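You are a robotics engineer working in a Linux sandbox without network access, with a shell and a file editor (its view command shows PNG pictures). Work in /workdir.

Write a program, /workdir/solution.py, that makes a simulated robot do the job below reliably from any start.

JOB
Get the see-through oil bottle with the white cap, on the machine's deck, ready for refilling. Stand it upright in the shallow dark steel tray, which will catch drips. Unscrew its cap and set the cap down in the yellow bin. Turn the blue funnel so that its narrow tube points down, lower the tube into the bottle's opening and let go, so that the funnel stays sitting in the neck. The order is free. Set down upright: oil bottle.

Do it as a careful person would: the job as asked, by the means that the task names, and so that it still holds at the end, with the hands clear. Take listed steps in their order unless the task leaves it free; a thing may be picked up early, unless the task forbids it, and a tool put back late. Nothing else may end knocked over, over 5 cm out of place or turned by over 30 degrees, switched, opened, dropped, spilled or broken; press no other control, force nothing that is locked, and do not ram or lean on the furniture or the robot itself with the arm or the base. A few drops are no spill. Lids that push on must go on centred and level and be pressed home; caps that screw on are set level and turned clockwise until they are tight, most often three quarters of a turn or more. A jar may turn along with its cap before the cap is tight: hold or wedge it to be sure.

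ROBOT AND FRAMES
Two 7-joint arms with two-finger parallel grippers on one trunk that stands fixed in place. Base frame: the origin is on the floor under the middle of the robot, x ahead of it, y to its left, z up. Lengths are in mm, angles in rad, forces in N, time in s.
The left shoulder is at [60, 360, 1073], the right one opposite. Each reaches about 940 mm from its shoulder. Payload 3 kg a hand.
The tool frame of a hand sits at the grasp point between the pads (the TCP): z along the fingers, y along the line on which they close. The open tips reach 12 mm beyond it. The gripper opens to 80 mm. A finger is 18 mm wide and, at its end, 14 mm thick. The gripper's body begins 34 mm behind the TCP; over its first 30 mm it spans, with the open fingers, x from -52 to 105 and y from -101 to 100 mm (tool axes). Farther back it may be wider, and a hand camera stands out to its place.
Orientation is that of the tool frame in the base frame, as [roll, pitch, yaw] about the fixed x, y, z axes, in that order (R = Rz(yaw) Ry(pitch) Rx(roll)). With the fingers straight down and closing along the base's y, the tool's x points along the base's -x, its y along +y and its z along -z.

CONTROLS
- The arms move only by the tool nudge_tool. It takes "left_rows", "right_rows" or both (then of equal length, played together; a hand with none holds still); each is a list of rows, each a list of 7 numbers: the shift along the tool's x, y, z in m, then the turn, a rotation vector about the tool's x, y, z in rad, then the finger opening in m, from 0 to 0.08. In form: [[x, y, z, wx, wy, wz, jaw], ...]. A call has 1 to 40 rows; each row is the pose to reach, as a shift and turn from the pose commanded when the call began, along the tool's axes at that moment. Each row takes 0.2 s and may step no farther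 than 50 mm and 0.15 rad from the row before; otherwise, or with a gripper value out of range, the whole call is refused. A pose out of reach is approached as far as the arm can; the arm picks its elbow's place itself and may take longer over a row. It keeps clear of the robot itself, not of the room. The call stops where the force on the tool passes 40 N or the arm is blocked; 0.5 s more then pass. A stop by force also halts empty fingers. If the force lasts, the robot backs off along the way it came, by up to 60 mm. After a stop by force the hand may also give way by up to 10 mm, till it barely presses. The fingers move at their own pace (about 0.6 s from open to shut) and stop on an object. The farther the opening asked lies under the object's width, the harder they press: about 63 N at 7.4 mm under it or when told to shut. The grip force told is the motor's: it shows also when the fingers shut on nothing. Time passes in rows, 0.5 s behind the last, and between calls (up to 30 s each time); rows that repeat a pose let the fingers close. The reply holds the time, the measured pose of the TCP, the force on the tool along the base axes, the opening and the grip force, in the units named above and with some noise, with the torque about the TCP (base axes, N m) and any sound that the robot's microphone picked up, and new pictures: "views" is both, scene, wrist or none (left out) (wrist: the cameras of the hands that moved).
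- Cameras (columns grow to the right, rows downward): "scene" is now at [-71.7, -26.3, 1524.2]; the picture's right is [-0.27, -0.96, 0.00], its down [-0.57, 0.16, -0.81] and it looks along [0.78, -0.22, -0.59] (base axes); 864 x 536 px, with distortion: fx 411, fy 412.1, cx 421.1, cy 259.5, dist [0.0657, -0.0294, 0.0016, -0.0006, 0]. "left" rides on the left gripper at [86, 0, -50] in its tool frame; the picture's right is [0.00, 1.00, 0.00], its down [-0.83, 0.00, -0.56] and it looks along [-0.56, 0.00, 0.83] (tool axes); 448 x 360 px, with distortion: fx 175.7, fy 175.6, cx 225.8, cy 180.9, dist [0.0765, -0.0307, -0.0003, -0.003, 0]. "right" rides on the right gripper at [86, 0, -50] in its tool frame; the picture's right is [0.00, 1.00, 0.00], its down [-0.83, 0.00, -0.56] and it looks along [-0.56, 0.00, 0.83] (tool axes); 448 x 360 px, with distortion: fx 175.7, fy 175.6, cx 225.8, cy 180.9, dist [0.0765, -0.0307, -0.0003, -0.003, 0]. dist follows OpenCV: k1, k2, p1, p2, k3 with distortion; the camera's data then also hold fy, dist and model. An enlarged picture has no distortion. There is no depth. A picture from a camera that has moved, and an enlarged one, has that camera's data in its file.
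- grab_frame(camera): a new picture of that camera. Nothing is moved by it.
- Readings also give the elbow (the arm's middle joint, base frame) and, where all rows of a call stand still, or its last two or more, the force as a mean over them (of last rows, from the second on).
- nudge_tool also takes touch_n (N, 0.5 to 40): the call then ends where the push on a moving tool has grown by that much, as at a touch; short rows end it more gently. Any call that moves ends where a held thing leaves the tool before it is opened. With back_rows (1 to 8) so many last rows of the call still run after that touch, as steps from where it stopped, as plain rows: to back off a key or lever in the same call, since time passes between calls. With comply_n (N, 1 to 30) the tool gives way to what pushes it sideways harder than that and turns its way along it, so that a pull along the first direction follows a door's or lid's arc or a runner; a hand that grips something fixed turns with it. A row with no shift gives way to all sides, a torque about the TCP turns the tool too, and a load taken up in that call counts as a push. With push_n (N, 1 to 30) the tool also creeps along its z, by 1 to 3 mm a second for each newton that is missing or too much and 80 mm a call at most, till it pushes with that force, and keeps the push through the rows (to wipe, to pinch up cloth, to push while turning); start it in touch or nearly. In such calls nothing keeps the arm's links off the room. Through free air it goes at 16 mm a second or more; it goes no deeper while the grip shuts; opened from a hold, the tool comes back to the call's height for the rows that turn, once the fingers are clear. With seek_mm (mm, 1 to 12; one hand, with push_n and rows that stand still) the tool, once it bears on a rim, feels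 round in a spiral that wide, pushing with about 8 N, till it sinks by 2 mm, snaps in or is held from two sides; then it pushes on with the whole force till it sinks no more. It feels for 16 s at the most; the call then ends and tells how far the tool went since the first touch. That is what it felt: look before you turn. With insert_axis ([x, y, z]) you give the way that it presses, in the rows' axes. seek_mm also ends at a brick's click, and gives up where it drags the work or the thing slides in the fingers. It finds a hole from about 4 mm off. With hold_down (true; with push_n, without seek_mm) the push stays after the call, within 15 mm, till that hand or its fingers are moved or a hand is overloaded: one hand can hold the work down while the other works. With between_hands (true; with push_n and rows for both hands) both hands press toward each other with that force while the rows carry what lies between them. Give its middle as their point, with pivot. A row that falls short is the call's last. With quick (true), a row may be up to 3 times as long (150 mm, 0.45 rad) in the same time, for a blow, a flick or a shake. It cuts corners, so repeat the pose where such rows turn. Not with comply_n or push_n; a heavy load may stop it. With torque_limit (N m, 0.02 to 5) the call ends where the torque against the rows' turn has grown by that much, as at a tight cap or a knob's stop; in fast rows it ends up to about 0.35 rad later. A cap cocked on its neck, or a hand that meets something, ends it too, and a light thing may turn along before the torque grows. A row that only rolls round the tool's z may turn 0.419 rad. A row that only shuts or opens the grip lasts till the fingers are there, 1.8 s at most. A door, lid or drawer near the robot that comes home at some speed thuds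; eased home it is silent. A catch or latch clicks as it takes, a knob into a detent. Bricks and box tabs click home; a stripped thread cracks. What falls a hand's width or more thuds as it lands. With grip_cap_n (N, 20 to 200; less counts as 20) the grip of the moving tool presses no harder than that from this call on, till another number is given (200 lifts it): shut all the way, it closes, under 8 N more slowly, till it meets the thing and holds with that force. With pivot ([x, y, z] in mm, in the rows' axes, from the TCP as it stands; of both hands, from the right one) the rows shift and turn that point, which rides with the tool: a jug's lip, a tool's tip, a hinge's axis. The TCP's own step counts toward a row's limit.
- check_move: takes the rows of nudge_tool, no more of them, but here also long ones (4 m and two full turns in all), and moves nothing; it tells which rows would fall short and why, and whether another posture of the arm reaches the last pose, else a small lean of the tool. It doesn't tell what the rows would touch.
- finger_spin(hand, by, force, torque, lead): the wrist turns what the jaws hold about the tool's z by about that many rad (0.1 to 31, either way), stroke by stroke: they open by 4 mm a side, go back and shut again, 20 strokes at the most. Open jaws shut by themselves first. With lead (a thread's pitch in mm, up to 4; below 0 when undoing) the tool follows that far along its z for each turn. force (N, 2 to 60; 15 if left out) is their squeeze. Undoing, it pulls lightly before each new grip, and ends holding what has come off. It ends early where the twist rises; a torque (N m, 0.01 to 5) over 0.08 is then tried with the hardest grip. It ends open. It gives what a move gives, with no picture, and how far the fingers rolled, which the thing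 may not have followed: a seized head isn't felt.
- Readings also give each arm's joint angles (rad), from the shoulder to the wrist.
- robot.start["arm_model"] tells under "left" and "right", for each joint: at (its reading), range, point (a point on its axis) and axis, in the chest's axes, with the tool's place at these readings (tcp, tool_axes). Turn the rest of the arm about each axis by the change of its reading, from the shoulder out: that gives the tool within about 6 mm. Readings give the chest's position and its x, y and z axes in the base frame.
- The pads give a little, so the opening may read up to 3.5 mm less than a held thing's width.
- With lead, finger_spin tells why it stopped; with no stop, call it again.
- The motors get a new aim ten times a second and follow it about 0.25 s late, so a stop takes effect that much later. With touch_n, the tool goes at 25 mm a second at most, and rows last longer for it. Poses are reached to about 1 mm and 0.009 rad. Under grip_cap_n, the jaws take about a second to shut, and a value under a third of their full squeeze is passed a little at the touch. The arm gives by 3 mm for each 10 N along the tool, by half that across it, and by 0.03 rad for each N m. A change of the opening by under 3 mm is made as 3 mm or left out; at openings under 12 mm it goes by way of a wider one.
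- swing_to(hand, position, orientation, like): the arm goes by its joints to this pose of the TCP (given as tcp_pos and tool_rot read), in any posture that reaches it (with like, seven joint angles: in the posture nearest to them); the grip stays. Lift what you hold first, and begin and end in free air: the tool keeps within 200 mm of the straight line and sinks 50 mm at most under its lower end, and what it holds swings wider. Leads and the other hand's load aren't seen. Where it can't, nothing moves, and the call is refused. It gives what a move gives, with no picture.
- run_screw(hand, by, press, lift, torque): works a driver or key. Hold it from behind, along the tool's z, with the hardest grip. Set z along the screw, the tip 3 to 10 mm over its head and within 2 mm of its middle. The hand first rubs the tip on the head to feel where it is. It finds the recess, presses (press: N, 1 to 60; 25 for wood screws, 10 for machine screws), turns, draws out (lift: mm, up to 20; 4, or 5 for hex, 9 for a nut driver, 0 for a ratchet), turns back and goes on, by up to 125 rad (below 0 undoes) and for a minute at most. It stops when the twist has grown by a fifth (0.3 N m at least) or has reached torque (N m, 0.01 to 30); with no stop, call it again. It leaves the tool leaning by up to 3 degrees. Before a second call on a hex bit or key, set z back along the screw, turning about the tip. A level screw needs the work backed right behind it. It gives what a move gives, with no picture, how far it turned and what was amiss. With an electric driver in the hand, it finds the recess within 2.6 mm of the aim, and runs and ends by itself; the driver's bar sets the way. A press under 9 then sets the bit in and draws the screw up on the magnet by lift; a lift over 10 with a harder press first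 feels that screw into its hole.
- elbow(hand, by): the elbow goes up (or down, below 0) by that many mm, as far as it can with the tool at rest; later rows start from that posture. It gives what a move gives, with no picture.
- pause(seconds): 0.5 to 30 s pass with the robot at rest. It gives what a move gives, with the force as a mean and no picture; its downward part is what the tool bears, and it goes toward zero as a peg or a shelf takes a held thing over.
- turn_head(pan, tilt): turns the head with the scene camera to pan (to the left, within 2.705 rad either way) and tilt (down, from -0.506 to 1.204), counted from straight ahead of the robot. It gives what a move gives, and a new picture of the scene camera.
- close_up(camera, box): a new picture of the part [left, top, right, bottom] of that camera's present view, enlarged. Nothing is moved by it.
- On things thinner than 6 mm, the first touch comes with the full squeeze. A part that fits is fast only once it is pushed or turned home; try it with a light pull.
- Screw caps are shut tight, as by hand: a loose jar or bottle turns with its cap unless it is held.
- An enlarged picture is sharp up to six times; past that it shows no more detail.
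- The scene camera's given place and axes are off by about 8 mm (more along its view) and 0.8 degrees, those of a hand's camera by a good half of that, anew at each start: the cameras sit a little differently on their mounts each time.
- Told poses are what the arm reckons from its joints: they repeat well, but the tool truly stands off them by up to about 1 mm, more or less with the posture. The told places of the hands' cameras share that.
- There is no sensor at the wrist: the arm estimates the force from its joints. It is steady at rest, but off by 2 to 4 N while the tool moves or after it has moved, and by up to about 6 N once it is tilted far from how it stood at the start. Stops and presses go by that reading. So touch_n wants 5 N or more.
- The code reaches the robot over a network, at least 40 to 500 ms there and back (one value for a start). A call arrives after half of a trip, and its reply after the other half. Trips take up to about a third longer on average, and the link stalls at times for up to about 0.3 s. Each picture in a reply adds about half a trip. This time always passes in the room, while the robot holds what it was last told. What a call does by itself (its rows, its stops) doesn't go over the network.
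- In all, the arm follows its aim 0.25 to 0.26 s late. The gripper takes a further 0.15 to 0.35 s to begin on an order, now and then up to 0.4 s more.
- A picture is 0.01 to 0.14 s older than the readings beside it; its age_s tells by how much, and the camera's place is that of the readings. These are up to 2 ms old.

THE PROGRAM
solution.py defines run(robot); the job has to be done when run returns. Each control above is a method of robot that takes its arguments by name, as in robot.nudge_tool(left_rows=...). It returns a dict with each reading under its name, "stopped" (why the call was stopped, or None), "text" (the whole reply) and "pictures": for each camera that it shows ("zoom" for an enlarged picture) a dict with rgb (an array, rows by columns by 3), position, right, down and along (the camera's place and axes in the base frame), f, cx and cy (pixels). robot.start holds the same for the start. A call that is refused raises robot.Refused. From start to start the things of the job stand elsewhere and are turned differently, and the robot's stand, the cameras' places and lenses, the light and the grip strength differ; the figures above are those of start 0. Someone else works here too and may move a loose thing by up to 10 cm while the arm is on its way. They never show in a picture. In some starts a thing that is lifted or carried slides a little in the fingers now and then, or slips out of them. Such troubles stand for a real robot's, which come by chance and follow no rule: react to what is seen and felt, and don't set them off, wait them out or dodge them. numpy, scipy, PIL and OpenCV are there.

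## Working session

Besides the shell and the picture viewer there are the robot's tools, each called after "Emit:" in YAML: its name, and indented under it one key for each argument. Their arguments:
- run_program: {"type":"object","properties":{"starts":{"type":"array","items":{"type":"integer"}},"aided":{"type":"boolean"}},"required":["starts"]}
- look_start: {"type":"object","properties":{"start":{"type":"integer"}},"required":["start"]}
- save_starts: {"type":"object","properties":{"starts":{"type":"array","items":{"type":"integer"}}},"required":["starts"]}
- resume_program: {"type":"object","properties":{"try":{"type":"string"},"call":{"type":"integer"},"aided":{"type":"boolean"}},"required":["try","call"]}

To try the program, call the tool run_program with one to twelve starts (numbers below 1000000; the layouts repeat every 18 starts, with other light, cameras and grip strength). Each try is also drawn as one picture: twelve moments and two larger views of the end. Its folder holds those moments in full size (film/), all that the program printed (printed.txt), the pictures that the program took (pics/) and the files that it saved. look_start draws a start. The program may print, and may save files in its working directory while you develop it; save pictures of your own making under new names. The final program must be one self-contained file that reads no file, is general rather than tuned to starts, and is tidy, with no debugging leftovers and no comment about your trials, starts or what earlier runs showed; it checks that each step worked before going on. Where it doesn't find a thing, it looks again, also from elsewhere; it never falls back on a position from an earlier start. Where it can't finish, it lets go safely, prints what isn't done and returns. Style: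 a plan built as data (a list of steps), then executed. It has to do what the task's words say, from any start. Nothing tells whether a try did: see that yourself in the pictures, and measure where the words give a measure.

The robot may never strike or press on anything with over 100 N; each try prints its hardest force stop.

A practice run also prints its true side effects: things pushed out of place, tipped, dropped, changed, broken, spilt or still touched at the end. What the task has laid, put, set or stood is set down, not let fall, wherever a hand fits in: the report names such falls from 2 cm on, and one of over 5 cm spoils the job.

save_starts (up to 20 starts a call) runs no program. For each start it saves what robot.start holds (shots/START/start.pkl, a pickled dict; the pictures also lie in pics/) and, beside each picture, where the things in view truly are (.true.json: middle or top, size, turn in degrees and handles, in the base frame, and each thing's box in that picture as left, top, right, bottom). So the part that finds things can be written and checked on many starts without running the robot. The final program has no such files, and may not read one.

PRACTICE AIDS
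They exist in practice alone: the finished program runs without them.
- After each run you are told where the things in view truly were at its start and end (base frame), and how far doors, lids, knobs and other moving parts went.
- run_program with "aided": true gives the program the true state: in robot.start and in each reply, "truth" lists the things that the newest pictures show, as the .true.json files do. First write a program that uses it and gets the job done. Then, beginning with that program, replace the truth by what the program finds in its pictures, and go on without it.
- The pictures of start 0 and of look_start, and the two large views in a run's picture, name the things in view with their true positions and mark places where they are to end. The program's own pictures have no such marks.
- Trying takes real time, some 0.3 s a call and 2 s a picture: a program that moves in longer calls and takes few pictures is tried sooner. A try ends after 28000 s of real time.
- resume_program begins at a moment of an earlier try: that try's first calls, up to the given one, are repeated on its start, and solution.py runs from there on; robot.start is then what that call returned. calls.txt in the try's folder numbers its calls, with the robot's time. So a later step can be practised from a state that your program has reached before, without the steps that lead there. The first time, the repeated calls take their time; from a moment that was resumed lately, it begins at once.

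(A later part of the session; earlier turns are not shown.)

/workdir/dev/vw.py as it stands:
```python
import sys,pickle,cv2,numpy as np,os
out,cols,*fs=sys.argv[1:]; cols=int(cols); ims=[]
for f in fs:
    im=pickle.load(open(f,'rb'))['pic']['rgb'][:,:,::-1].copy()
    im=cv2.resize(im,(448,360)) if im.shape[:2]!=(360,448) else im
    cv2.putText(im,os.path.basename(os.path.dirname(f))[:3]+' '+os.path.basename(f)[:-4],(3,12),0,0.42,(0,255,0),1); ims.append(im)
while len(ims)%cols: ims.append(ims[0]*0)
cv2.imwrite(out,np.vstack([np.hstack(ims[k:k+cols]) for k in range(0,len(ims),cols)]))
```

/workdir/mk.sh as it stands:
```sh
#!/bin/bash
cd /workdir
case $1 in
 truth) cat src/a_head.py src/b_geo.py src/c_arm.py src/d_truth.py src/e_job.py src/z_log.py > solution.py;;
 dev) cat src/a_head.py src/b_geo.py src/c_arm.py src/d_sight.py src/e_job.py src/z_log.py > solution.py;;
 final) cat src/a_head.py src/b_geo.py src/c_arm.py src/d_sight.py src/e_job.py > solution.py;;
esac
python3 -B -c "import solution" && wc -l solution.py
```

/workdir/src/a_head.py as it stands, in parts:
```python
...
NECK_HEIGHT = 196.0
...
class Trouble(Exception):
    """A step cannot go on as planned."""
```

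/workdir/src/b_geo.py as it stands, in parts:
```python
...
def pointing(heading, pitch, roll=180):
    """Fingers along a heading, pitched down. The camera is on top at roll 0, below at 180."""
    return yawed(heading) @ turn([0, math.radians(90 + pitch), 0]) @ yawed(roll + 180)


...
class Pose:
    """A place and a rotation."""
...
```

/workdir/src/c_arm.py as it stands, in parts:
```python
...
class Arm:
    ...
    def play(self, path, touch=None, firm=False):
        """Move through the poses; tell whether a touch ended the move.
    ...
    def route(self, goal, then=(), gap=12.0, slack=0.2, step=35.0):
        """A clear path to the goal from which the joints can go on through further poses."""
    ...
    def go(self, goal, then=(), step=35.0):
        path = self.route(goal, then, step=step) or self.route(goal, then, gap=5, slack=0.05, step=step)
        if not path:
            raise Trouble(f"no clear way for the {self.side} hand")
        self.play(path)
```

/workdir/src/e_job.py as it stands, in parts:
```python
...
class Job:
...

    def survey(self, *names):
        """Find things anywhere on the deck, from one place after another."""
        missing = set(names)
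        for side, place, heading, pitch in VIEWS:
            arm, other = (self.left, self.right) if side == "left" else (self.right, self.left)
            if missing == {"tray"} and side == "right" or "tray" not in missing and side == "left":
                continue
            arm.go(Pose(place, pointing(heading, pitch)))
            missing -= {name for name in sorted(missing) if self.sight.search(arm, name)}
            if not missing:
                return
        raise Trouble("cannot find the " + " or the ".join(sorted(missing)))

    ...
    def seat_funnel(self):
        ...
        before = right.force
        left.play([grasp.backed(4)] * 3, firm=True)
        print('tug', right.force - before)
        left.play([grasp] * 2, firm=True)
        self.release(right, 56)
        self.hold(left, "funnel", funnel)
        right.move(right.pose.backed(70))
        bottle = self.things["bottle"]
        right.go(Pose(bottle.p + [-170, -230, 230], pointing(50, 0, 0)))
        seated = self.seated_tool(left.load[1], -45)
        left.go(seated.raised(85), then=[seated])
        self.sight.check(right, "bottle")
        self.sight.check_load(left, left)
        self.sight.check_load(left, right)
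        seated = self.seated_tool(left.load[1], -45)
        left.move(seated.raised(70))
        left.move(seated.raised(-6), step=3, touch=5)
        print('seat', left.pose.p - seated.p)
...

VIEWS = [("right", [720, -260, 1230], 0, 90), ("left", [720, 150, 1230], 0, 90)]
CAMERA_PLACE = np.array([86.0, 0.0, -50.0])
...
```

View /workdir/pics/m1.png

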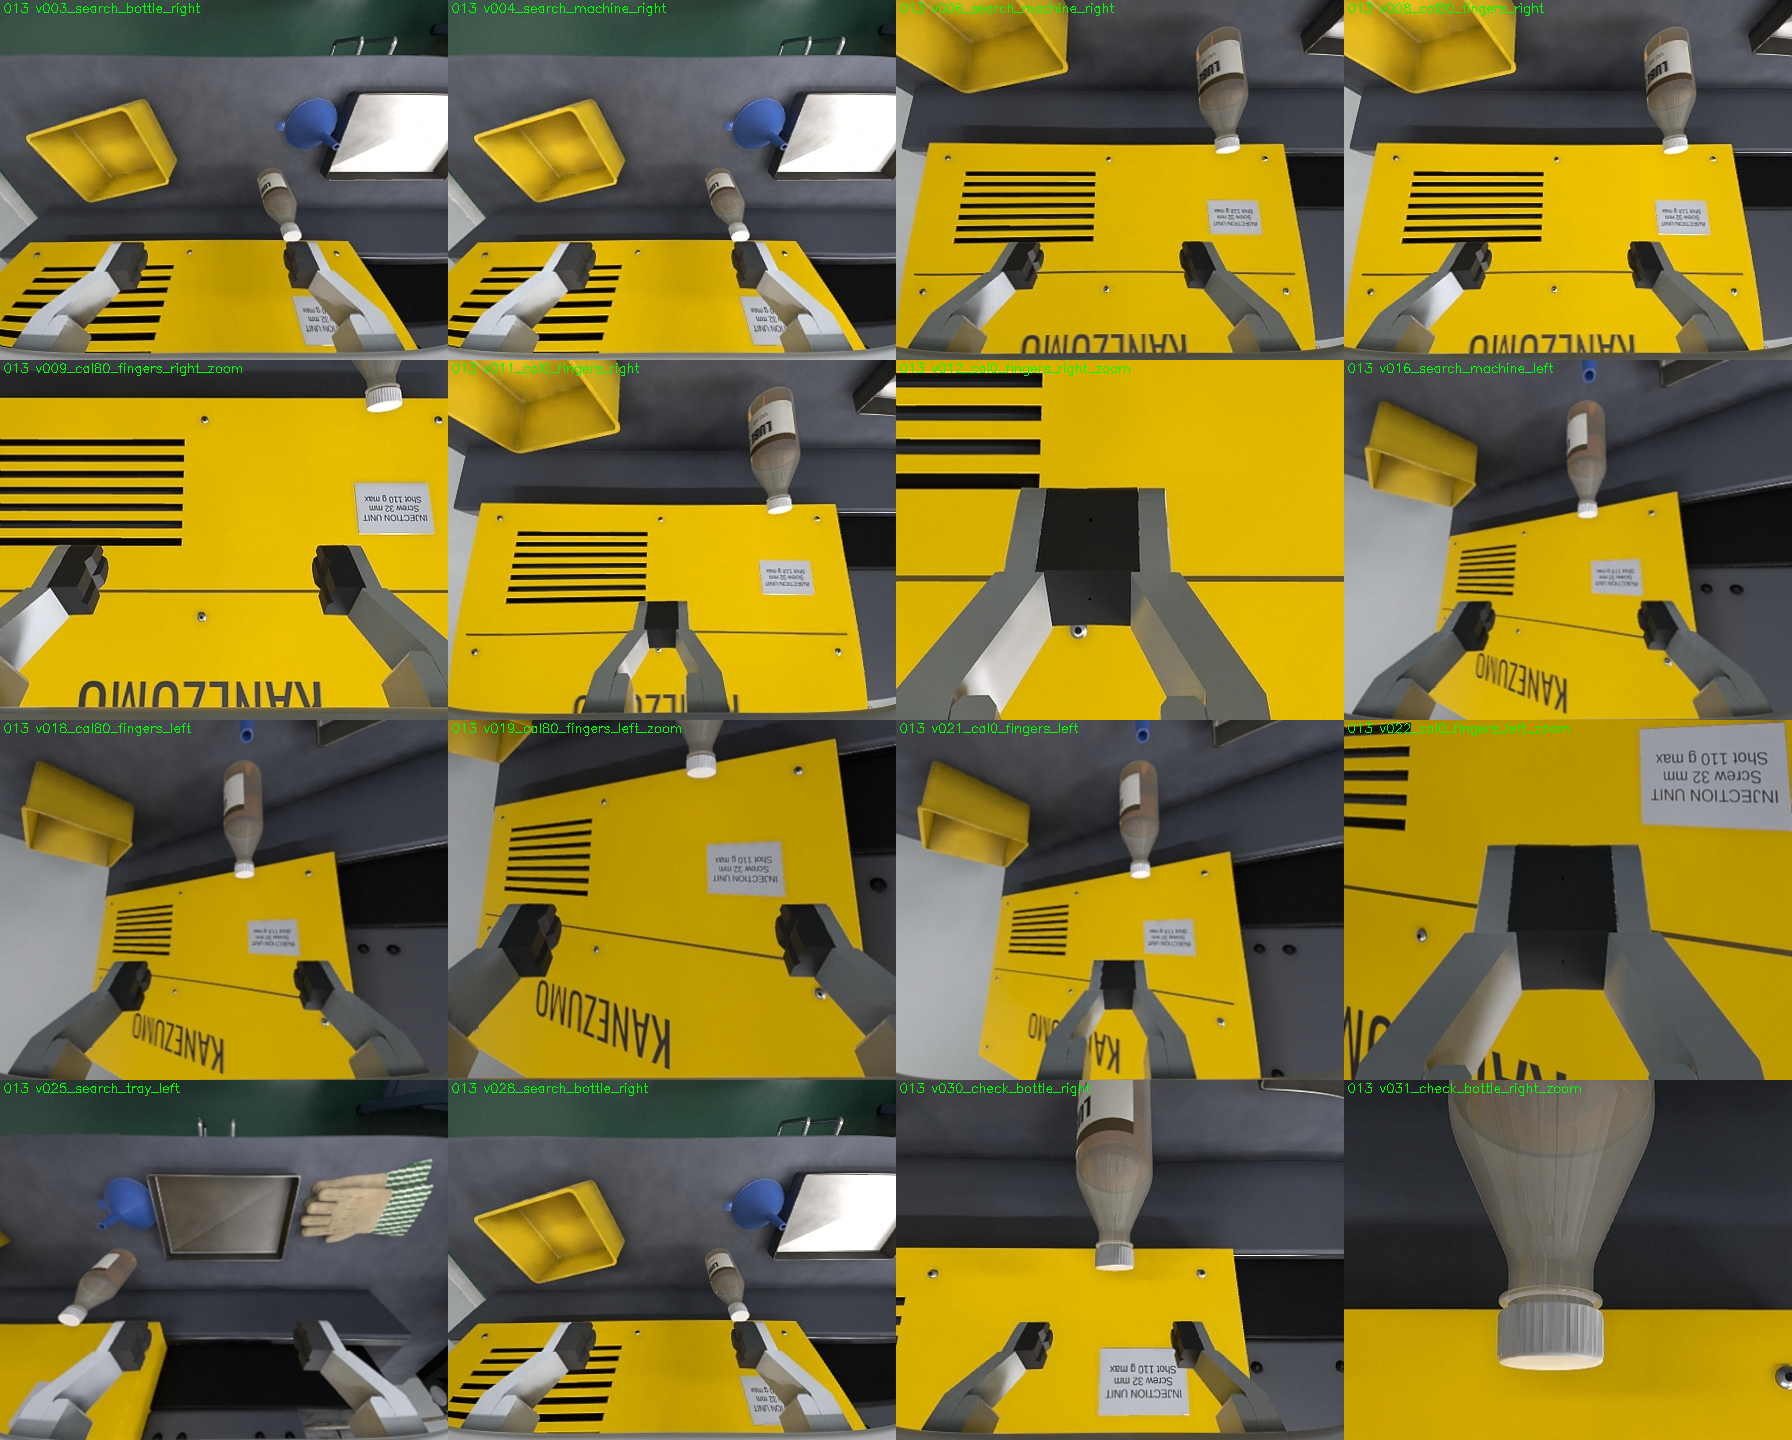

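View /workdir/pics/m2.png

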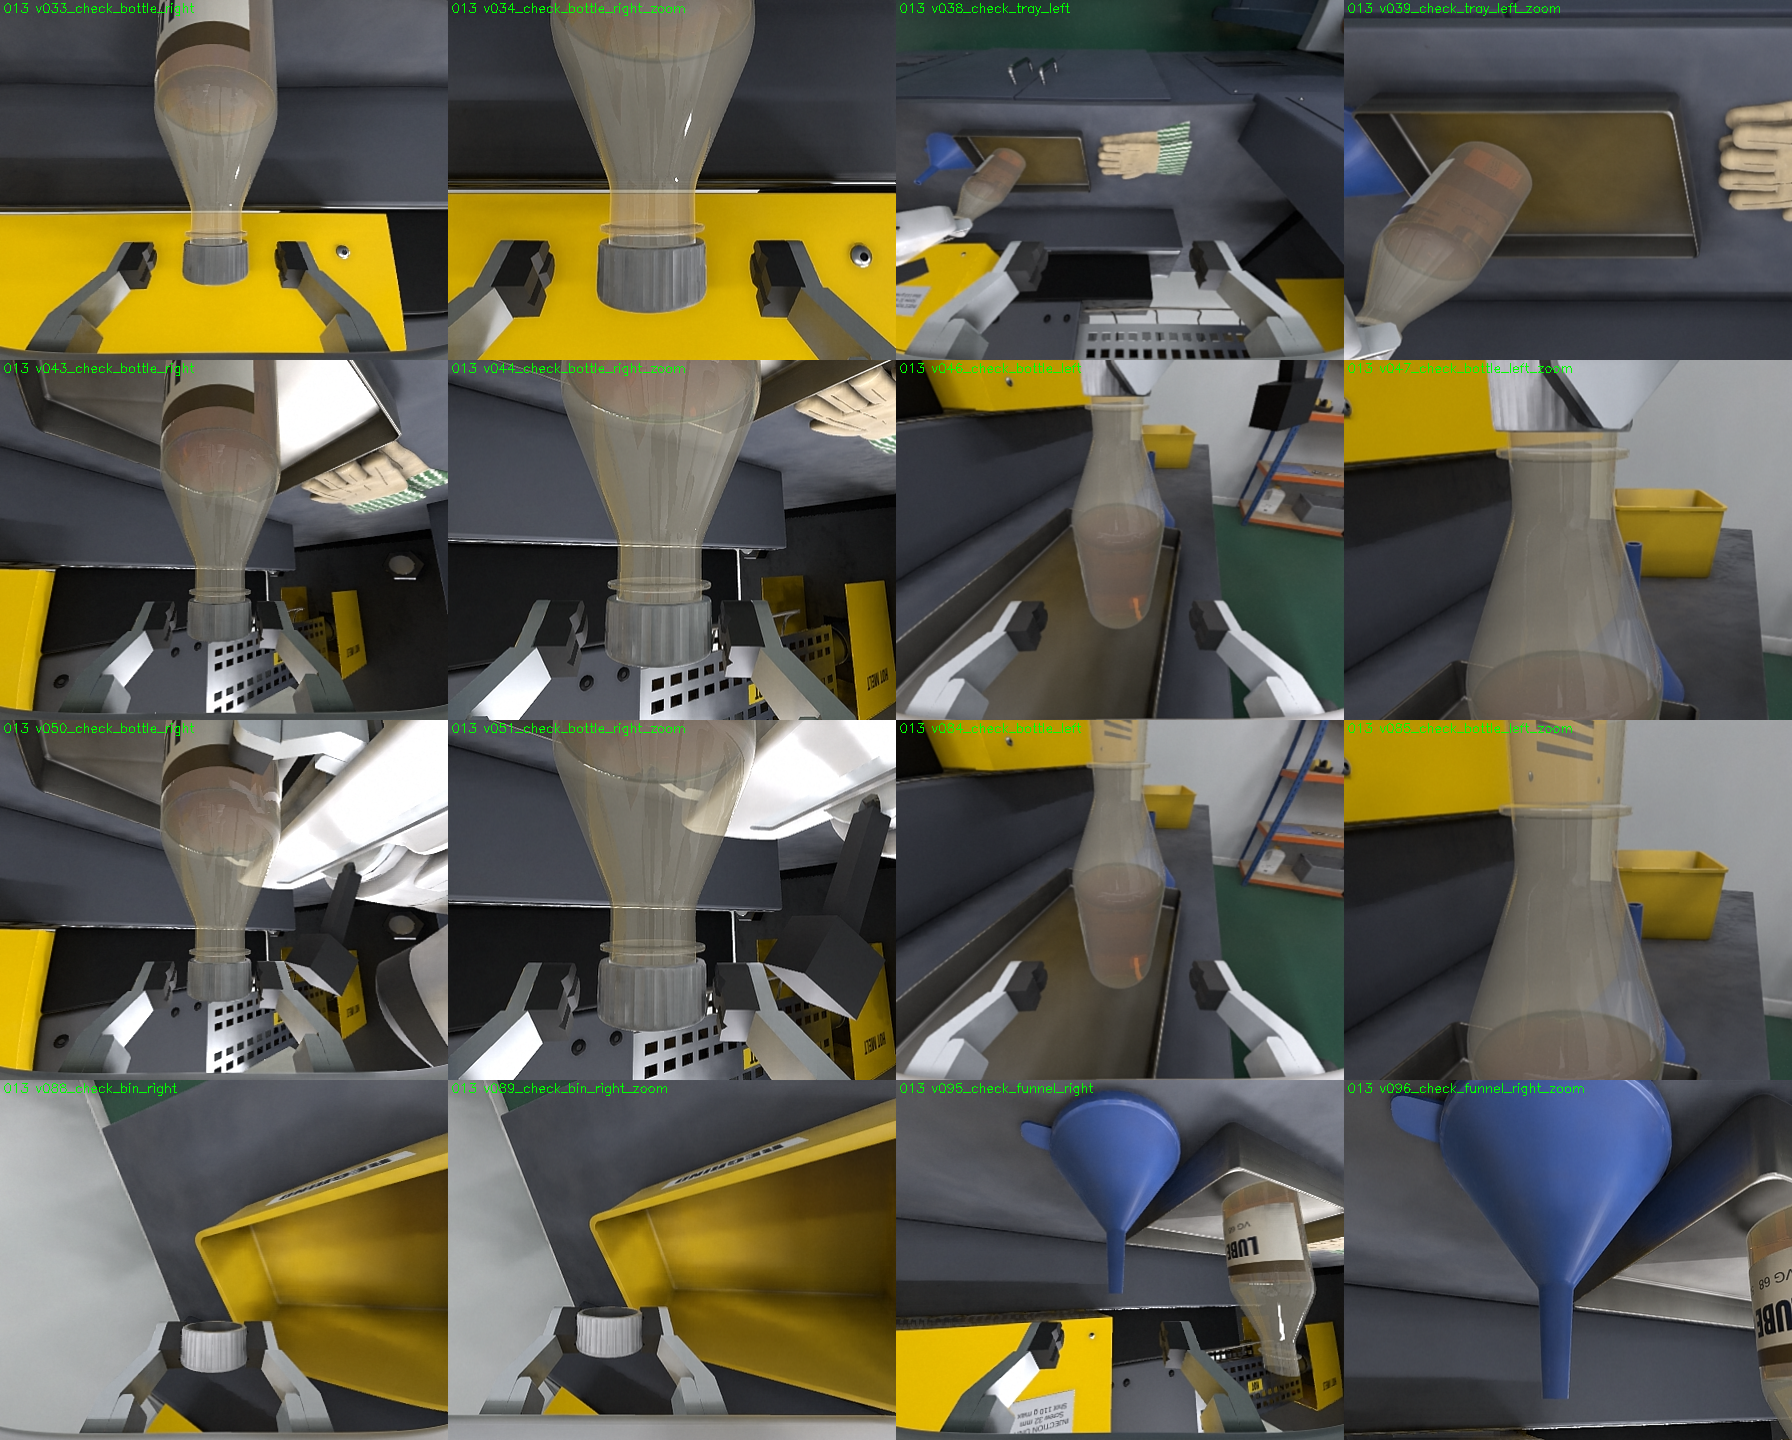

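```bash
cd /workdir; python3 - <<'E'
s=open('src/e_job.py').read()
s=s.replace("""        right.go(Pose(bottle.p + [-170, -230, 230], pointing(50, 0, 0)))
""","""        self.watch(right, bottle([0, 0, NECK_HEIGHT]), 330, product((60, 75, 45), (30, 40), (0, 180)))
""")
s=s.replace("""    def survey(self, *names):""","""    def watch(self, arm, point, distance, angles):
        \"\"\"Aim the arm's camera at a point, by the first heading, slope and roll that it can.\"\"\"
        for heading, slope, roll in angles:
            R = pointing(heading, slope + (34 if roll else -34), roll)
            path = arm.route(Pose(point - distance * pointing(heading, slope)[:, 2] - R @ CAMERA_PLACE, R))
            if path:
                return arm.play(path)
        raise Trouble(f"the {arm.side} hand finds no place to look from")

    def survey(self, *names):""")
s=s.replace("""VIEWS = [("right", [720, -260, 1230], 0, 90), ("left", [720, 150, 1230], 0, 90)]""","""VIEWS = [("right", [700, -260, 1240], 0, 80), ("left", [700, 150, 1240], 0, 80)]""")
open('src/e_job.py','w').write(s)
E
./mk.sh truth
```

```text
773 solution.py
```

Emit:
run_program:
  starts: [0,1,2,3,4,5]
  aided: true

```text
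start 0: the program ran to its end; ended at 195 s after 115 calls; force stops 1, the hardest at 49 N; side effects: funnel is still touched; picture: runs/014_start0/film.png
truly, at the start (base frame, mm): lube oil bottle middle [868.0, -199.0, 959.0], turned -148.0 degrees; purge tray middle [890.0, 150.0, 880.0], turned 0.0 degrees; yellow regrind bin middle [863.0, -490.0, 910.0], turned -123.0 degrees; funnel middle [860.0, -70.0, 922.0], turned -90.0 degrees; oil bottle top [868.0, -199.0, 864.0], turned -148.0 degrees; lube oil bottle cap middle [868.0, -199.0, 1053.0], turned -148.0 degrees
truly, at the end (base frame, mm): lube oil bottle middle [842.0, 85.0, 963.0], turned -125.0 degrees; purge tray middle [890.0, 150.0, 880.0], turned 0.0 degrees; yellow regrind bin middle [863.0, -490.0, 910.0], turned -123.0 degrees; funnel middle [727.0, -166.0, 1100.0], turned 168.0 degrees; oil bottle top [842.0, 85.0, 868.0], turned -125.0 degrees
truly, parts that move: injection unit slides from 0 (shut) to 240 (open) mm: 0 at the start, 0 to 0 on the way, 0 at the end
] w46.2/0.1 q[-0.26 0.95 0.18 1.08 0.22 1.04 0.15]
      * lube oil bottle cap [839.0, -420.0, 872.0] 73.0 0
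93 r t157.0 n11 [850.5 -432.2 1027.3] F[-0.7 2.5 -0.4] w46.2/0.1 q[-0.26 0.87 0.18 0.92 0.22 1.28 0.22]
== seat the funnel in the neck
94 r t160.8 n11 [811.8 -80.0 1011.1] F[0.5 2.2 0.0] w56.4/0.0 q[0.32 0.61 0.03 1.67 -0.1 0.08 0.08]
97 r t165.7 n13 [859.7 -58.8 960.5] F[0.4 1.2 0.2] w56.4/0.1 q[0.33 0.86 0.03 1.38 -0.1 0.11 0.08]
100 r t168.3 n4 [859.7 -58.7 960.4] F[0.4 1.2 0.3] w16.2/62.9 q[0.33 0.86 0.03 1.38 -0.1 0.11 0.08]
101 r t169.6 n3 [859.8 -58.6 980.1] F[-0.2 1.8 0.2] w16.2/62.5 q[0.33 0.83 0.03 1.38 -0.1 0.14 0.08]
      * funnel [860.0, -69.0, 942.0] -90.0 0
102 r t176.2 n29 [703.7 -219.8 1131.4] F[0.2 2.2 1.2] w16.2/62.9 q[-0.64 0.15 0.72 2.05 1.58 0.85 0.93]
      * funnel [709.0, -187.0, 1151.0] 160.0 118
103 r t177.5 n3 [698.8 -226.5 1080.7] F[0.0 2.3 1.5] w16.2/63.4 q[-0.64 0.24 0.7 2.08 1.62 0.87 0.9]
      * funnel [706.0, -195.0, 1103.0] 161.0 120
   held funnel thought [ 704.8 -194.3 1102.9] 120 true ([706.0, -194.0, 1102.0], 120)
around 45 -1
106 l t181.1 n11 [699.6 -49.0 1125.6] F[0.0 0.5 -0.1] w36.6/0.1 q[0.41 0.48 -0.05 1.6 1.6 1.13 0.48]
   held funnel thought [ 704.6 -193.5 1102.3] 120 true ([706.0, -195.0, 1102.0], 120)
109 l t185.7 n17 [702.9 -125.6 1107.0] F[0.9 -0.6 -1.2] w36.6/0.1 q[0.49 0.61 0.0 1.43 1.62 1.01 0.51]
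110 l t187.8 n4 [702.4 -125.8 1106.9] F[-1.0 -0.7 -1.3] w3.3/62.8 q[0.49 0.61 -0.0 1.43 1.61 1.02 0.52]
111 l t189.1 n3 [702.1 -123.9 1107.1] F[-0.9 -3.3 -2.1] w3.3/63.3 q[0.48 0.61 -0.0 1.44 1.61 1.02 0.51]
      * funnel [706.0, -192.0, 1102.0] 161.0 120
tug [-0.8  2.5 -1.3]
112 l t190.2 n2 [702.9 -125.9 1107.0] F[-2.5 -0.4 -2.3] w3.3/63.1 q[0.48 0.61 0.0 1.42 1.61 1.02 0.52]
113 r t192.0 n4 [698.7 -225.5 1080.1] F[0.9 3.1 1.0] w56.1/0.0 q[-0.64 0.23 0.7 2.08 1.62 0.87 0.89]
      * funnel [711.0, -194.0, 1105.0] 163.0 118
114 r t193.3 n3 [664.8 -284.8 1099.0] F[-0.6 3.3 1.5] w56.1/0.1 q[-0.74 0.08 0.64 2.19 1.59 1.05 0.92]
115 r t195.3 n6 [726.2 -166.7 1131.7] F[1.1 0.6 -1.5] w56.4/1.1 q[-0.61 0.3 0.79 2.0 1.95 0.88 0.71] >> stops so far: 1, the hardest at 49 N stopped in row 6 (left hand): the force on the tool passed its limit at 49 N (the readings are from after the 
      * funnel [728.0, -167.0, 1098.0] 168.0 121
TROUBLE the right hand: stopped in row 6 (left hand): the force on the tool passed its limit at 49 N (the readings are from after the stop); the commanded pose is now the measured one

start 1: the program ran to its end; ended at 153 s after 93 calls; force stops 1, the hardest at 40 N; side effects: oil bottle/cap is still touched; picture: runs/014_start1/film.png
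truly, at the start (base frame, mm): lube oil bottle middle [880.0, -216.0, 959.0], turned -148.0 degrees; purge tray middle [749.0, 78.0, 880.0], turned -91.0 degrees; yellow regrind bin middle [842.0, -487.0, 910.0], turned -148.0 degrees; funnel middle [678.0, -183.0, 922.0], turned -100.0 degrees; oil bottle top [880.0, -216.0, 864.0], turned -148.0 degrees; lube oil bottle cap middle [880.0, -216.0, 1053.0], turned -148.0 degrees
truly, at the end (base frame, mm): lube oil bottle middle [748.0, 75.0, 963.0], turned -121.0 degrees; purge tray middle [749.0, 78.0, 880.0], turned -91.0 degrees; yellow regrind bin middle [842.0, -487.0, 910.0], turned -148.0 degrees; funnel middle [678.0, -183.0, 922.0], turned -100.0 degrees; oil bottle top [748.0, 75.0, 868.0], turned -121.0 degrees; lube oil bottle cap middle [895.0, -489.0, 1030.0], turned -145.0 degrees; work gloves middle [768.0, 398.0, 873.0], turned -85.0 degrees; injection unit middle [1164.0, -218.0, 1253.0], slid to 0.0 (shut 0.0, open 240.0)
truly, parts that move: injection unit slides from 0 (shut) to 240 (open) mm: 0 at the start, 0 to 0 on the way, 0 at the end
] 94.0 0
75 r t112.9 n4 [748.7 73.2 1064.4] F[-1.5 0.3 0.2] w46.3/0.0 q[-0.1 0.78 0.82 1.46 -0.01 0.48 -0.79]
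76 r t115.8 n10 [747.9 74.7 1063.0] F[-1.4 -0.4 0.2] w46.3/0.1 q[0.82 0.6 -0.31 1.55 -0.3 0.29 0.64]
77 r t117.7 n4 [747.8 74.8 1063.3] F[-1.6 0.7 0.7] w32.3/68.3 q[0.82 0.6 -0.31 1.55 -0.3 0.28 0.64]
78 r t120.3 n10 [748.3 74.3 1064.1] F[-3.1 2.6 1.1] w32.3/68.0 q[-0.09 0.78 0.82 1.46 -0.0 0.49 -0.81]
79 r t121.6 n3 [749.0 74.5 1067.2] F[-3.2 2.3 -9.5] w32.3/68.2 q[-0.09 0.78 0.82 1.45 -0.01 0.5 -0.8]
      * lube oil bottle cap [749.0, 75.0, 1064.0] 148.0 0
pull 4 -0.09999999999990905
80 r t122.4 n1 [749.0 74.6 1064.0] F[-2.7 3.3 -3.5] w32.3/68.1 q[-0.09 0.78 0.82 1.45 -0.01 0.49 -0.81]
      * lube oil bottle cap [749.0, 75.0, 1061.0] 148.0 0
81 r t124.7 n4 [748.8 74.5 1064.0] F[-0.3 0.9 -0.4] w46.3/0.0 q[-0.09 0.78 0.82 1.45 -0.01 0.49 -0.81]
82 r t127.3 n10 [748.5 73.5 1063.6] F[-1.0 -0.3 0.8] w46.3/0.2 q[0.84 0.6 -0.34 1.56 -0.3 0.28 0.64]
83 r t129.2 n4 [747.7 74.0 1063.0] F[-0.8 1.5 0.9] w32.5/67.8 q[0.84 0.6 -0.34 1.56 -0.3 0.28 0.64]
84 r t131.8 n10 [748.3 73.2 1062.9] F[-1.4 1.4 1.5] w32.5/67.3 q[-0.09 0.78 0.82 1.47 0.0 0.47 -0.8]
85 r t133.1 n3 [748.2 73.3 1069.7] F[-1.8 0.2 0.4] w32.5/67.6 q[-0.09 0.77 0.82 1.46 0.0 0.48 -0.8]
      * lube oil bottle cap [749.0, 74.0, 1067.0] -158.0 0
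pull 5 7.0
86 r t134.8 n5 [748.5 72.8 1092.7] F[-0.9 0.8 0.3] w32.5/68.0 q[-0.09 0.74 0.82 1.44 0.01 0.52 -0.78]
      * lube oil bottle cap [749.0, 74.0, 1090.0] -158.0 0
87 r t135.8 n2 [734.4 63.9 1140.1] F[-1.2 0.2 -0.7] w32.5/67.8 q[-0.15 0.65 0.86 1.47 0.04 0.58 -0.77]
      * lube oil bottle cap [735.0, 65.0, 1138.0] -158.0 0
88 l t137.7 n4 [746.2 82.6 953.8] F[-3.5 -0.7 1.3] w80.0/0.0 q[0.24 0.66 -0.06 1.76 1.96 1.18 0.68]
89 l t139.7 n7 [722.3 147.5 961.6] F[-0.9 0.6 3.3] w80.0/0.1 q[0.16 0.57 -0.09 1.9 1.89 1.27 0.66]
92 l t143.8 n14 [639.6 300.3 1199.4] F[-1.0 0.0 2.0] w80.0/0.0 q[0.2 -0.19 -0.18 2.14 0.65 0.77 0.43]
== set the cap down in the bin
93 r t153.3 n17 [892.9 -488.8 1032.3] F[-1.6 -1.0 1.5] w32.5/68.0 q[-0.53 0.86 0.56 1.18 -0.35 0.71 -1.71] >> stops so far: 1, the hardest at 40 N stopped in row 17 (right hand): the force on the tool passed its limit at 40 N (the readings are from after th
      * lube oil bottle cap [894.0, -490.0, 1030.0] -145.0 52
TROUBLE the right hand: stopped in row 17 (right hand): the force on the tool passed its limit at 40 N (the readings are from after the stop); the commanded pose is now the measured one

start 2: the program ran to its end; ended at 38 s after 28 calls; force stops 0; side effects: none; picture: runs/014_start2/film.png
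truly, at the start (base frame, mm): lube oil bottle middle [939.0, -290.0, 959.0], turned -178.0 degrees; purge tray middle [822.0, 140.0, 880.0], turned 83.0 degrees; yellow regrind bin middle [835.0, -487.0, 910.0], turned -174.0 degrees; funnel middle [762.0, -88.0, 922.0], turned -30.0 degrees; oil bottle top [939.0, -290.0, 864.0], turned -178.0 degrees
truly, at the end (base frame, mm): lube oil bottle middle [939.0, -290.0, 959.0], turned -178.0 degrees; purge tray middle [822.0, 140.0, 880.0], turned 83.0 degrees; yellow regrind bin middle [835.0, -487.0, 910.0], turned -174.0 degrees; funnel middle [762.0, -88.0, 922.0], turned -30.0 degrees; oil bottle top [939.0, -290.0, 864.0], turned -178.0 degrees; lube oil bottle cap middle [939.0, -290.0, 1053.0], turned -178.0 degrees
== find the things
1 l t2.8 n10 [560.0 400.1 1249.7] F[-0.7 -1.5 0.3] w80.1/0.2 q[0.14 -0.3 -0.19 1.97 -0.05 1.29 -0.04]
      * lube oil bottle [939.0, -290.0, 959.0] -178.0 0
      * purge tray [822.0, 140.0, 880.0] 83.0 0
      * yellow regrind bin [835.0, -487.0, 910.0] -174.0 0
      * funnel [762.0, -88.0, 922.0] -30.0 0
2 r t4.8 n6 [699.5 -259.0 1240.8] F[-0.5 0.5 0.9] w80.1/0.1 q[0.06 0.18 0.12 1.45 -0.05 1.34 0.18]
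      * lube oil bottle cap [939.0, -290.0, 1053.0] -178.0 0
5 r t7.5 n6 [726.6 -310.9 1194.8] F[-1.6 0.2 1.0] w80.1/0.1 q[0.0 0.0 0.06 2.06 -0.17 0.3 0.21]
7 r t9.3 n4 [726.6 -310.7 1195.0] F[-1.3 0.5 0.8] w80.1/0.0 q[0.0 0.0 0.06 2.06 -0.17 0.3 0.21]
10 r t12.5 n4 [726.6 -310.7 1194.9] F[-1.3 0.5 0.8] w0.0/45.9 q[0.0 0.0 0.06 2.06 -0.17 0.3 0.21]
13 r t15.3 n4 [726.6 -310.7 1194.9] F[-1.2 0.5 0.8] w80.1/0.1 q[0.0 0.0 0.06 2.06 -0.17 0.3 0.21]
14 r t17.3 n6 [559.7 -400.1 1250.3] F[-0.2 -0.3 0.0] w80.1/0.0 q[-0.04 -0.3 -0.04 1.98 0.0 1.28 -0.08]
15 l t21.6 n14 [713.8 -57.4 1197.1] F[-0.3 -3.5 1.4] w80.1/0.1 q[0.48 0.33 0.1 1.62 -0.15 0.41 0.15]
17 l t24.2 n4 [713.8 -58.5 1196.0] F[-0.3 -3.5 0.8] w80.1/0.0 q[0.48 0.33 0.1 1.62 -0.15 0.41 0.15]
20 l t27.2 n4 [713.7 -58.5 1196.1] F[-0.4 -3.6 0.7] w0.0/44.5 q[0.48 0.33 0.1 1.62 -0.15 0.4 0.15]
23 l t30.0 n4 [713.7 -58.5 1196.1] F[-0.3 -3.6 0.7] w80.1/0.1 q[0.48 0.33 0.1 1.62 -0.15 0.41 0.15]
24 l t32.2 n7 [699.7 150.9 1241.1] F[-1.0 0.1 0.8] w80.1/0.0 q[0.34 0.28 -0.0 1.31 -0.06 1.39 0.34]
26 l t35.3 n9 [560.1 399.6 1250.2] F[-0.3 -0.8 0.1] w80.1/0.1 q[0.2 -0.3 -0.24 1.97 -0.07 1.28 -0.02]
27 r t37.2 n6 [701.2 -260.3 1240.4] F[-0.8 -0.8 0.6] w80.1/0.1 q[0.08 0.18 0.1 1.44 -0.05 1.34 0.18]
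== stand the bottle in the tray
TROUBLE no room to grip the bottle

start 3: the program ran to its end; ended at 198 s after 129 calls; force stops 0; side effects: funnel on the floor; picture: runs/014_start3/film.png
truly, at the start (base frame, mm): lube oil bottle middle [889.0, -321.0, 959.0], turned -75.0 degrees; purge tray middle [838.0, 87.0, 880.0], turned -85.0 degrees; yellow regrind bin middle [727.0, -504.0, 910.0], turned -37.0 degrees; funnel middle [760.0, -120.0, 922.0], turned -90.0 degrees; oil bottle top [889.0, -321.0, 864.0], turned -75.0 degrees
truly, at the end (base frame, mm): lube oil bottle middle [793.0, 53.0, 963.0], turned -49.0 degrees; purge tray middle [838.0, 87.0, 880.0], turned -85.0 degrees; yellow regrind bin middle [727.0, -504.0, 910.0], turned -37.0 degrees; funnel middle [456.0, 195.0, 588.0], turned 179.0 degrees; oil bottle top [793.0, 53.0, 868.0], turned -49.0 degrees; injection unit middle [1164.0, -217.0, 1253.0], slid to 0.0 (shut 0.0, open 240.0)
truly, parts that move: injection unit slides from 0 (shut) to 240 (open) mm: 0 at the start, 0 to 0 on the way, 0 at the end
3.0] w16.2/68.1 q[-1.25 1.19 1.55 2.22 0.09 0.12 1.74]
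      * funnel [705.0, -194.0, 1102.0] 160.0 120
   held funnel thought [ 704.5 -193.5 1102.3] 120 true ([705.0, -194.0, 1102.0], 120)
around 45 -1
105 l t172.2 n11 [699.8 -47.4 1122.3] F[-0.8 0.4 -1.2] w35.6/0.1 q[0.49 0.48 -0.15 1.6 1.65 1.18 0.45]
   held funnel thought [ 704.1 -193.4 1102. ] 120 true ([705.0, -194.0, 1102.0], 120)
108 l t176.2 n16 [702.7 -126.5 1106.6] F[-0.3 0.7 -1.0] w35.6/0.0 q[0.56 0.61 -0.09 1.43 1.67 1.04 0.49]
109 l t178.2 n4 [702.2 -126.3 1106.2] F[-2.6 1.7 -1.1] w2.8/67.8 q[0.56 0.61 -0.1 1.43 1.66 1.05 0.5]
110 l t179.4 n3 [701.2 -124.2 1106.1] F[-1.5 -1.9 -0.6] w2.6/67.3 q[0.55 0.61 -0.1 1.44 1.66 1.05 0.49]
tug [-1.3  3.6  0.9]
111 l t180.4 n2 [702.0 -126.3 1106.2] F[-1.9 0.7 -0.1] w2.6/68.0 q[0.55 0.61 -0.09 1.43 1.66 1.05 0.49]
112 r t182.2 n4 [697.2 -225.1 1080.2] F[3.8 -1.0 2.4] w56.1/0.1 q[-1.25 1.2 1.55 2.22 0.09 0.12 1.74]
      * funnel [708.0, -194.0, 1103.0] 161.0 119
113 r t184.3 n3 [663.3 -284.4 1098.2] F[2.6 0.3 1.7] w56.1/0.1 q[-1.48 1.19 1.63 2.32 0.1 0.23 1.74]
114 r t187.2 n5 [736.2 -181.4 1142.1] F[-2.0 -21.6 2.3] w56.5/2.3 q[-1.07 1.45 1.64 1.92 0.2 0.43 1.53]
      * funnel [723.0, -178.0, 1105.0] 167.0 119
115 l t189.7 n9 [761.5 70.9 1198.3] F[0.3 -0.4 -0.7] w2.6/67.8 q[0.76 0.39 -0.52 1.44 0.63 0.89 0.77]
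      * funnel [787.0, 34.0, 1148.0] 177.0 179
   held funnel thought [ 783.4   34.6 1146.2] 180 true ([787.0, 34.0, 1148.0], 179)
   held funnel thought [ 783.4   34.6 1146.2] 180 true ([787.0, 34.0, 1148.0], 179)
122 l t191.3 n1 [758.2 87.1 1184.5] F[-0.5 0.3 -0.3] w2.6/68.3 q[0.78 0.36 -0.53 1.54 0.62 0.81 0.78]
      * funnel [787.0, 52.0, 1134.0] -180.0 178
123 l t193.2 n26 [758.4 88.8 1174.1] F[0.0 0.2 1.3] w2.6/67.8 q[0.77 0.36 -0.52 1.56 0.63 0.78 0.77] >> stopped in row 7 (left hand): the force on the tool changed by as much as was asked; the commanded pose now li
      * funnel [787.0, 53.0, 1124.0] -180.0 178
seat [-0.5  0.6 59.6]
   held funnel thought [ 782.8   53.6 1122.4] 180 true ([787.0, 53.0, 1124.0], 178)
126 l t195.3 n4 [758.2 88.2 1173.6] F[-0.6 0.4 -0.9] w23.6/0.0 q[0.77 0.36 -0.52 1.56 0.63 0.79 0.78]
      * funnel [769.0, 51.0, 1118.0] 158.0 160
127 l t197.3 n7 [730.1 116.2 1231.0] F[-0.3 -0.3 -1.8] w23.6/0.3 q[0.79 0.22 -0.55 1.6 0.52 0.86 0.83] >> heard: thud
      * funnel [644.0, 165.0, 895.0] -93.0 77
      * funnel [615.0, 162.0, 853.0] -51.0 49
      * funnel [498.0, 185.0, 740.0] 23.0 69
TROUBLE funnel lies tilted

start 4: the program ran to its end; ended at 195 s after 123 calls; force stops 1, the hardest at 48 N; side effects: funnel is still touched; picture: runs/014_start4/film.png
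truly, at the start (base frame, mm): lube oil bottle middle [749.0, -203.0, 959.0], turned -124.0 degrees; purge tray middle [792.0, 147.0, 880.0], turned 85.0 degrees; yellow regrind bin middle [878.0, -424.0, 910.0], turned -161.0 degrees; funnel middle [810.0, -70.0, 922.0], turned -90.0 degrees; oil bottle top [749.0, -203.0, 864.0], turned -124.0 degrees; lube oil bottle cap middle [749.0, -203.0, 1053.0], turned -124.0 degrees
truly, at the end (base frame, mm): lube oil bottle middle [753.0, 107.0, 963.0], turned -104.0 degrees; purge tray middle [792.0, 147.0, 880.0], turned 85.0 degrees; yellow regrind bin middle [878.0, -424.0, 910.0], turned -161.0 degrees; funnel middle [722.0, -96.0, 1102.0], turned 173.0 degrees; oil bottle top [753.0, 107.0, 868.0], turned -104.0 degrees
truly, parts that move: injection unit slides from 0 (shut) to 240 (open) mm: 0 at the start, 0 to 0 on the way, 0 at the end
1.8] F[1.4 -0.8 -1.7] w46.2/0.0 q[-0.2 0.86 0.22 1.02 0.25 0.91 0.66]
== seat the funnel in the neck
100 r t156.0 n12 [760.6 -81.1 1015.0] F[1.8 0.7 -1.5] w56.3/0.1 q[0.27 0.48 0.09 1.88 -0.25 -0.0 0.2]
103 r t159.8 n14 [810.4 -58.7 960.0] F[2.0 -1.1 1.2] w56.3/0.0 q[0.32 0.72 0.04 1.63 -0.24 0.01 0.2]
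106 r t162.1 n4 [810.4 -58.7 960.3] F[2.2 -0.7 0.9] w16.2/67.7 q[0.32 0.72 0.04 1.63 -0.24 0.01 0.2]
107 r t163.2 n3 [810.6 -58.9 980.1] F[1.3 -1.0 -0.6] w16.2/67.7 q[0.3 0.68 0.06 1.63 -0.24 0.04 0.19]
      * funnel [810.0, -69.0, 943.0] -90.0 0
108 r t168.6 n24 [700.9 -218.9 1074.5] F[1.1 -2.9 -0.5] w16.0/68.4 q[-1.21 1.01 1.55 2.17 0.7 0.14 1.18]
      * funnel [706.0, -184.0, 1096.0] 159.0 119
109 r t169.4 n1 [696.7 -224.4 1078.9] F[2.0 -5.0 -2.1] w16.0/68.0 q[-1.24 1.0 1.56 2.18 0.75 0.18 1.24]
      * funnel [704.0, -192.0, 1102.0] 159.0 121
   held funnel thought [ 703.1 -192.9 1101.8] 120 true ([704.0, -192.0, 1102.0], 121)
around 45 -1
112 l t172.6 n11 [697.4 -47.9 1125.9] F[-1.9 -0.9 -3.8] w36.3/0.0 q[0.35 0.46 0.04 1.61 1.56 1.09 0.5]
   held funnel thought [ 703.1 -193.8 1101.7] 120 true ([704.0, -192.0, 1103.0], 121)
115 l t176.8 n17 [701.2 -126.4 1108.3] F[-1.2 0.2 -3.3] w36.3/0.1 q[0.43 0.61 0.08 1.43 1.56 0.98 0.54]
116 l t178.8 n4 [701.5 -126.3 1108.3] F[-3.4 -0.9 -3.9] w2.3/68.4 q[0.43 0.6 0.09 1.44 1.57 0.98 0.51]
117 l t180.0 n3 [700.7 -124.5 1108.9] F[-0.4 -4.6 -2.5] w2.3/67.9 q[0.43 0.6 0.08 1.44 1.57 0.98 0.51]
tug [-1.   2.6  1.5]
118 l t181.0 n2 [701.3 -126.6 1108.9] F[-2.8 -0.9 -2.1] w2.3/68.0 q[0.43 0.6 0.09 1.44 1.57 0.97 0.52]
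119 r t182.7 n4 [696.3 -225.1 1078.9] F[2.3 -5.6 -1.3] w55.9/0.0 q[-1.24 1.01 1.57 2.18 0.75 0.18 1.24]
120 r t184.7 n3 [663.3 -281.9 1097.1] F[-0.3 -4.4 0.0] w55.9/0.0 q[-1.48 0.96 1.65 2.28 0.74 0.3 1.27]
121 r t191.9 n27 [658.6 -88.0 1214.0] F[0.0 -2.6 -0.4] w55.9/0.0 q[-1.0 0.52 1.6 1.8 -0.29 0.85 -0.0]
122 r t193.5 n5 [658.0 -55.7 1216.5] F[0.5 -1.5 0.9] w55.9/0.1 q[-0.78 0.56 1.5 1.65 -0.42 1.04 -0.33]
123 l t195.0 n9 [706.4 -38.5 1131.2] F[1.0 -2.6 -6.4] w2.3/67.5 q[0.5 0.38 -0.04 1.64 1.2 0.71 0.63] >> stops so far: 1, the hardest at 48 N stopped in row 5 (left hand): the force on the tool passed its limit at 48 N (the readings are from after the 
      * funnel [722.0, -96.0, 1102.0] 174.0 145
TROUBLE the left hand: stopped in row 5 (left hand): the force on the tool passed its limit at 48 N (the readings are from after the stop) (hand on the other arm); the commanded pose is now the measured one

start 5: the program ran to its end; ended at 156 s after 93 calls; force stops 0; side effects: none; picture: runs/014_start5/film.png
truly, at the start (base frame, mm): lube oil bottle middle [793.0, -277.0, 959.0], turned -95.0 degrees; purge tray middle [840.0, 150.0, 880.0], turned 0.0 degrees; yellow regrind bin middle [804.0, -458.0, 910.0], turned 115.0 degrees; funnel middle [945.0, -158.0, 922.0], turned -136.0 degrees; oil bottle top [793.0, -277.0, 864.0], turned -95.0 degrees; lube oil bottle cap middle [793.0, -277.0, 1053.0], turned -95.0 degrees
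truly, at the end (base frame, mm): lube oil bottle middle [794.0, 54.0, 963.0], turned -74.0 degrees; purge tray middle [840.0, 150.0, 880.0], turned 0.0 degrees; yellow regrind bin middle [804.0, -458.0, 910.0], turned 115.0 degrees; funnel middle [945.0, -158.0, 922.0], turned -136.0 degrees; oil bottle top [794.0, 54.0, 868.0], turned -74.0 degrees; lube oil bottle cap middle [857.0, -471.0, 872.0], turned 106.0 degrees; work gloves middle [818.0, 448.0, 873.0], turned -85.0 degrees
03 0.56 -0.79]
      * lube oil bottle [794.0, 54.0, 966.0] -73.0 0
      * lube oil bottle cap [794.0, 55.0, 1063.0] 143.0 0
pull 3 0.20000000000004547
74 r t112.1 n1 [793.7 54.0 1064.4] F[-1.4 4.2 -0.7] w32.4/60.9 q[-0.04 0.86 0.76 1.28 -0.03 0.56 -0.8]
      * lube oil bottle [794.0, 54.0, 963.0] -73.0 0
      * lube oil bottle cap [794.0, 54.0, 1060.0] 143.0 0
75 r t113.9 n4 [793.2 53.2 1064.0] F[0.2 2.2 -0.1] w46.2/0.0 q[-0.05 0.86 0.76 1.28 -0.02 0.56 -0.8]
76 r t116.8 n10 [792.6 54.8 1063.0] F[0.3 1.3 1.6] w46.2/0.1 q[0.71 0.69 -0.26 1.4 -0.28 0.34 0.6]
77 r t118.7 n4 [792.5 55.1 1063.2] F[-0.2 0.6 0.9] w32.4/61.0 q[0.72 0.69 -0.26 1.39 -0.29 0.35 0.61]
78 r t121.3 n10 [793.6 54.0 1064.1] F[-0.4 3.5 3.5] w32.4/60.6 q[-0.04 0.86 0.76 1.28 -0.02 0.55 -0.8]
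79 r t122.6 n3 [793.3 54.3 1070.4] F[-0.7 2.8 0.5] w32.4/60.9 q[-0.04 0.85 0.76 1.28 -0.02 0.56 -0.79]
      * lube oil bottle cap [794.0, 55.0, 1067.0] -163.0 1
pull 4 6.200000000000159
80 r t124.2 n5 [793.5 53.6 1093.2] F[-1.3 0.2 -0.2] w32.4/61.3 q[-0.04 0.83 0.76 1.25 -0.02 0.6 -0.78]
      * lube oil bottle cap [794.0, 55.0, 1090.0] -163.0 1
81 r t125.3 n2 [779.3 45.6 1140.2] F[0.8 0.3 2.4] w32.4/61.0 q[-0.08 0.74 0.78 1.29 0.01 0.65 -0.76]
      * lube oil bottle cap [780.0, 46.0, 1137.0] -163.0 1
82 l t127.2 n4 [791.3 62.0 954.5] F[-1.6 -1.0 -2.9] w80.1/0.0 q[0.25 0.79 -0.05 1.54 1.94 1.13 0.77]
83 l t129.4 n8 [767.4 127.5 961.4] F[-0.8 -1.0 -0.8] w80.1/0.1 q[0.19 0.68 -0.1 1.7 1.9 1.24 0.74]
86 l t133.4 n14 [639.9 301.4 1197.3] F[-0.9 2.2 -1.2] w80.1/0.1 q[0.26 -0.19 -0.24 2.14 0.64 0.76 0.43]
== set the cap down in the bin
87 r t144.6 n16 [825.3 -501.5 1033.9] F[-0.2 -1.4 1.7] w32.4/61.3 q[-0.18 0.64 0.14 1.35 -0.78 1.0 -0.72]
      * lube oil bottle cap [825.0, -505.0, 1032.0] 169.0 71
90 r t146.2 n2 [824.0 -501.2 1004.0] F[-1.4 -0.2 1.8] w32.4/60.9 q[-0.18 0.67 0.12 1.38 -0.8 0.96 -0.67]
      * lube oil bottle cap [824.0, -504.0, 1002.0] 168.0 71
91 r t151.3 n22 [824.4 -501.5 898.1] F[0.4 -1.5 1.9] w32.4/60.4 q[-0.18 0.81 0.11 1.39 -0.89 0.83 -0.54]
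      * lube oil bottle cap [824.0, -504.0, 896.0] 168.0 70
cap at [ 824.1 -505.3  895.5] tool [ 0.2 -0.5 -0.8]
92 r t153.1 n4 [824.4 -501.4 898.1] F[-0.8 -1.4 2.2] w46.5/0.0 q[-0.18 0.81 0.11 1.4 -0.89 0.82 -0.54]
      * lube oil bottle cap [857.0, -471.0, 872.0] 106.0 180
93 r t156.2 n12 [824.0 -500.6 1033.8] F[0.8 -1.4 -0.4] w46.5/0.0 q[-0.19 0.64 0.15 1.35 -0.78 1.0 -0.7]
== seat the funnel in the neck
TROUBLE no room to grip the funnel
```

```bash
cd /workdir; cat > /tmp/big.py <<'E'
import sys,pickle,cv2,numpy as np
out,*fs=sys.argv[1:]
ims=[cv2.resize(pickle.load(open(f,'rb'))['pic']['rgb'][:,:,::-1],None,fx=2,fy=2,interpolation=cv2.INTER_CUBIC) for f in fs]
cv2.imwrite(out,np.vstack([np.hstack(ims[k:k+2]) for k in range(0,len(ims),2)]))
E
ls runs/014_start3/*.pkl | tail -14; python3 /tmp/big.py pics/m1.png runs/013_start8/v012_cal0_fingers_right_zoom.pkl runs/013_start8/v009_cal80_fingers_right_zoom.pkl runs/013_start8/v031_check_bottle_right_zoom.pkl runs/013_start8/v096_check_funnel_right_zoom.pkl; python3 dev/vw.py pics/m2.png 4 $(ls runs/014_start3/*.pkl | tail -16)
```

```text
runs/014_start3/v103_held_funnel_right.pkl
runs/014_start3/v104_held_funnel_right_zoom.pkl
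runs/014_start3/v106_held_funnel_left.pkl
runs/014_start3/v107_held_funnel_left_zoom.pkl
runs/014_start3/v116_check_bottle_right.pkl
runs/014_start3/v117_check_bottle_right_zoom.pkl
runs/014_start3/v118_held_funnel_left.pkl
runs/014_start3/v119_held_funnel_left_zoom.pkl
runs/014_start3/v120_held_funnel_right.pkl
runs/014_start3/v121_held_funnel_right_zoom.pkl
runs/014_start3/v124_held_funnel_left.pkl
runs/014_start3/v125_held_funnel_left_zoom.pkl
runs/014_start3/v128_check_funnel_left.pkl
runs/014_start3/v129_check_funnel_left_zoom.pkl
```

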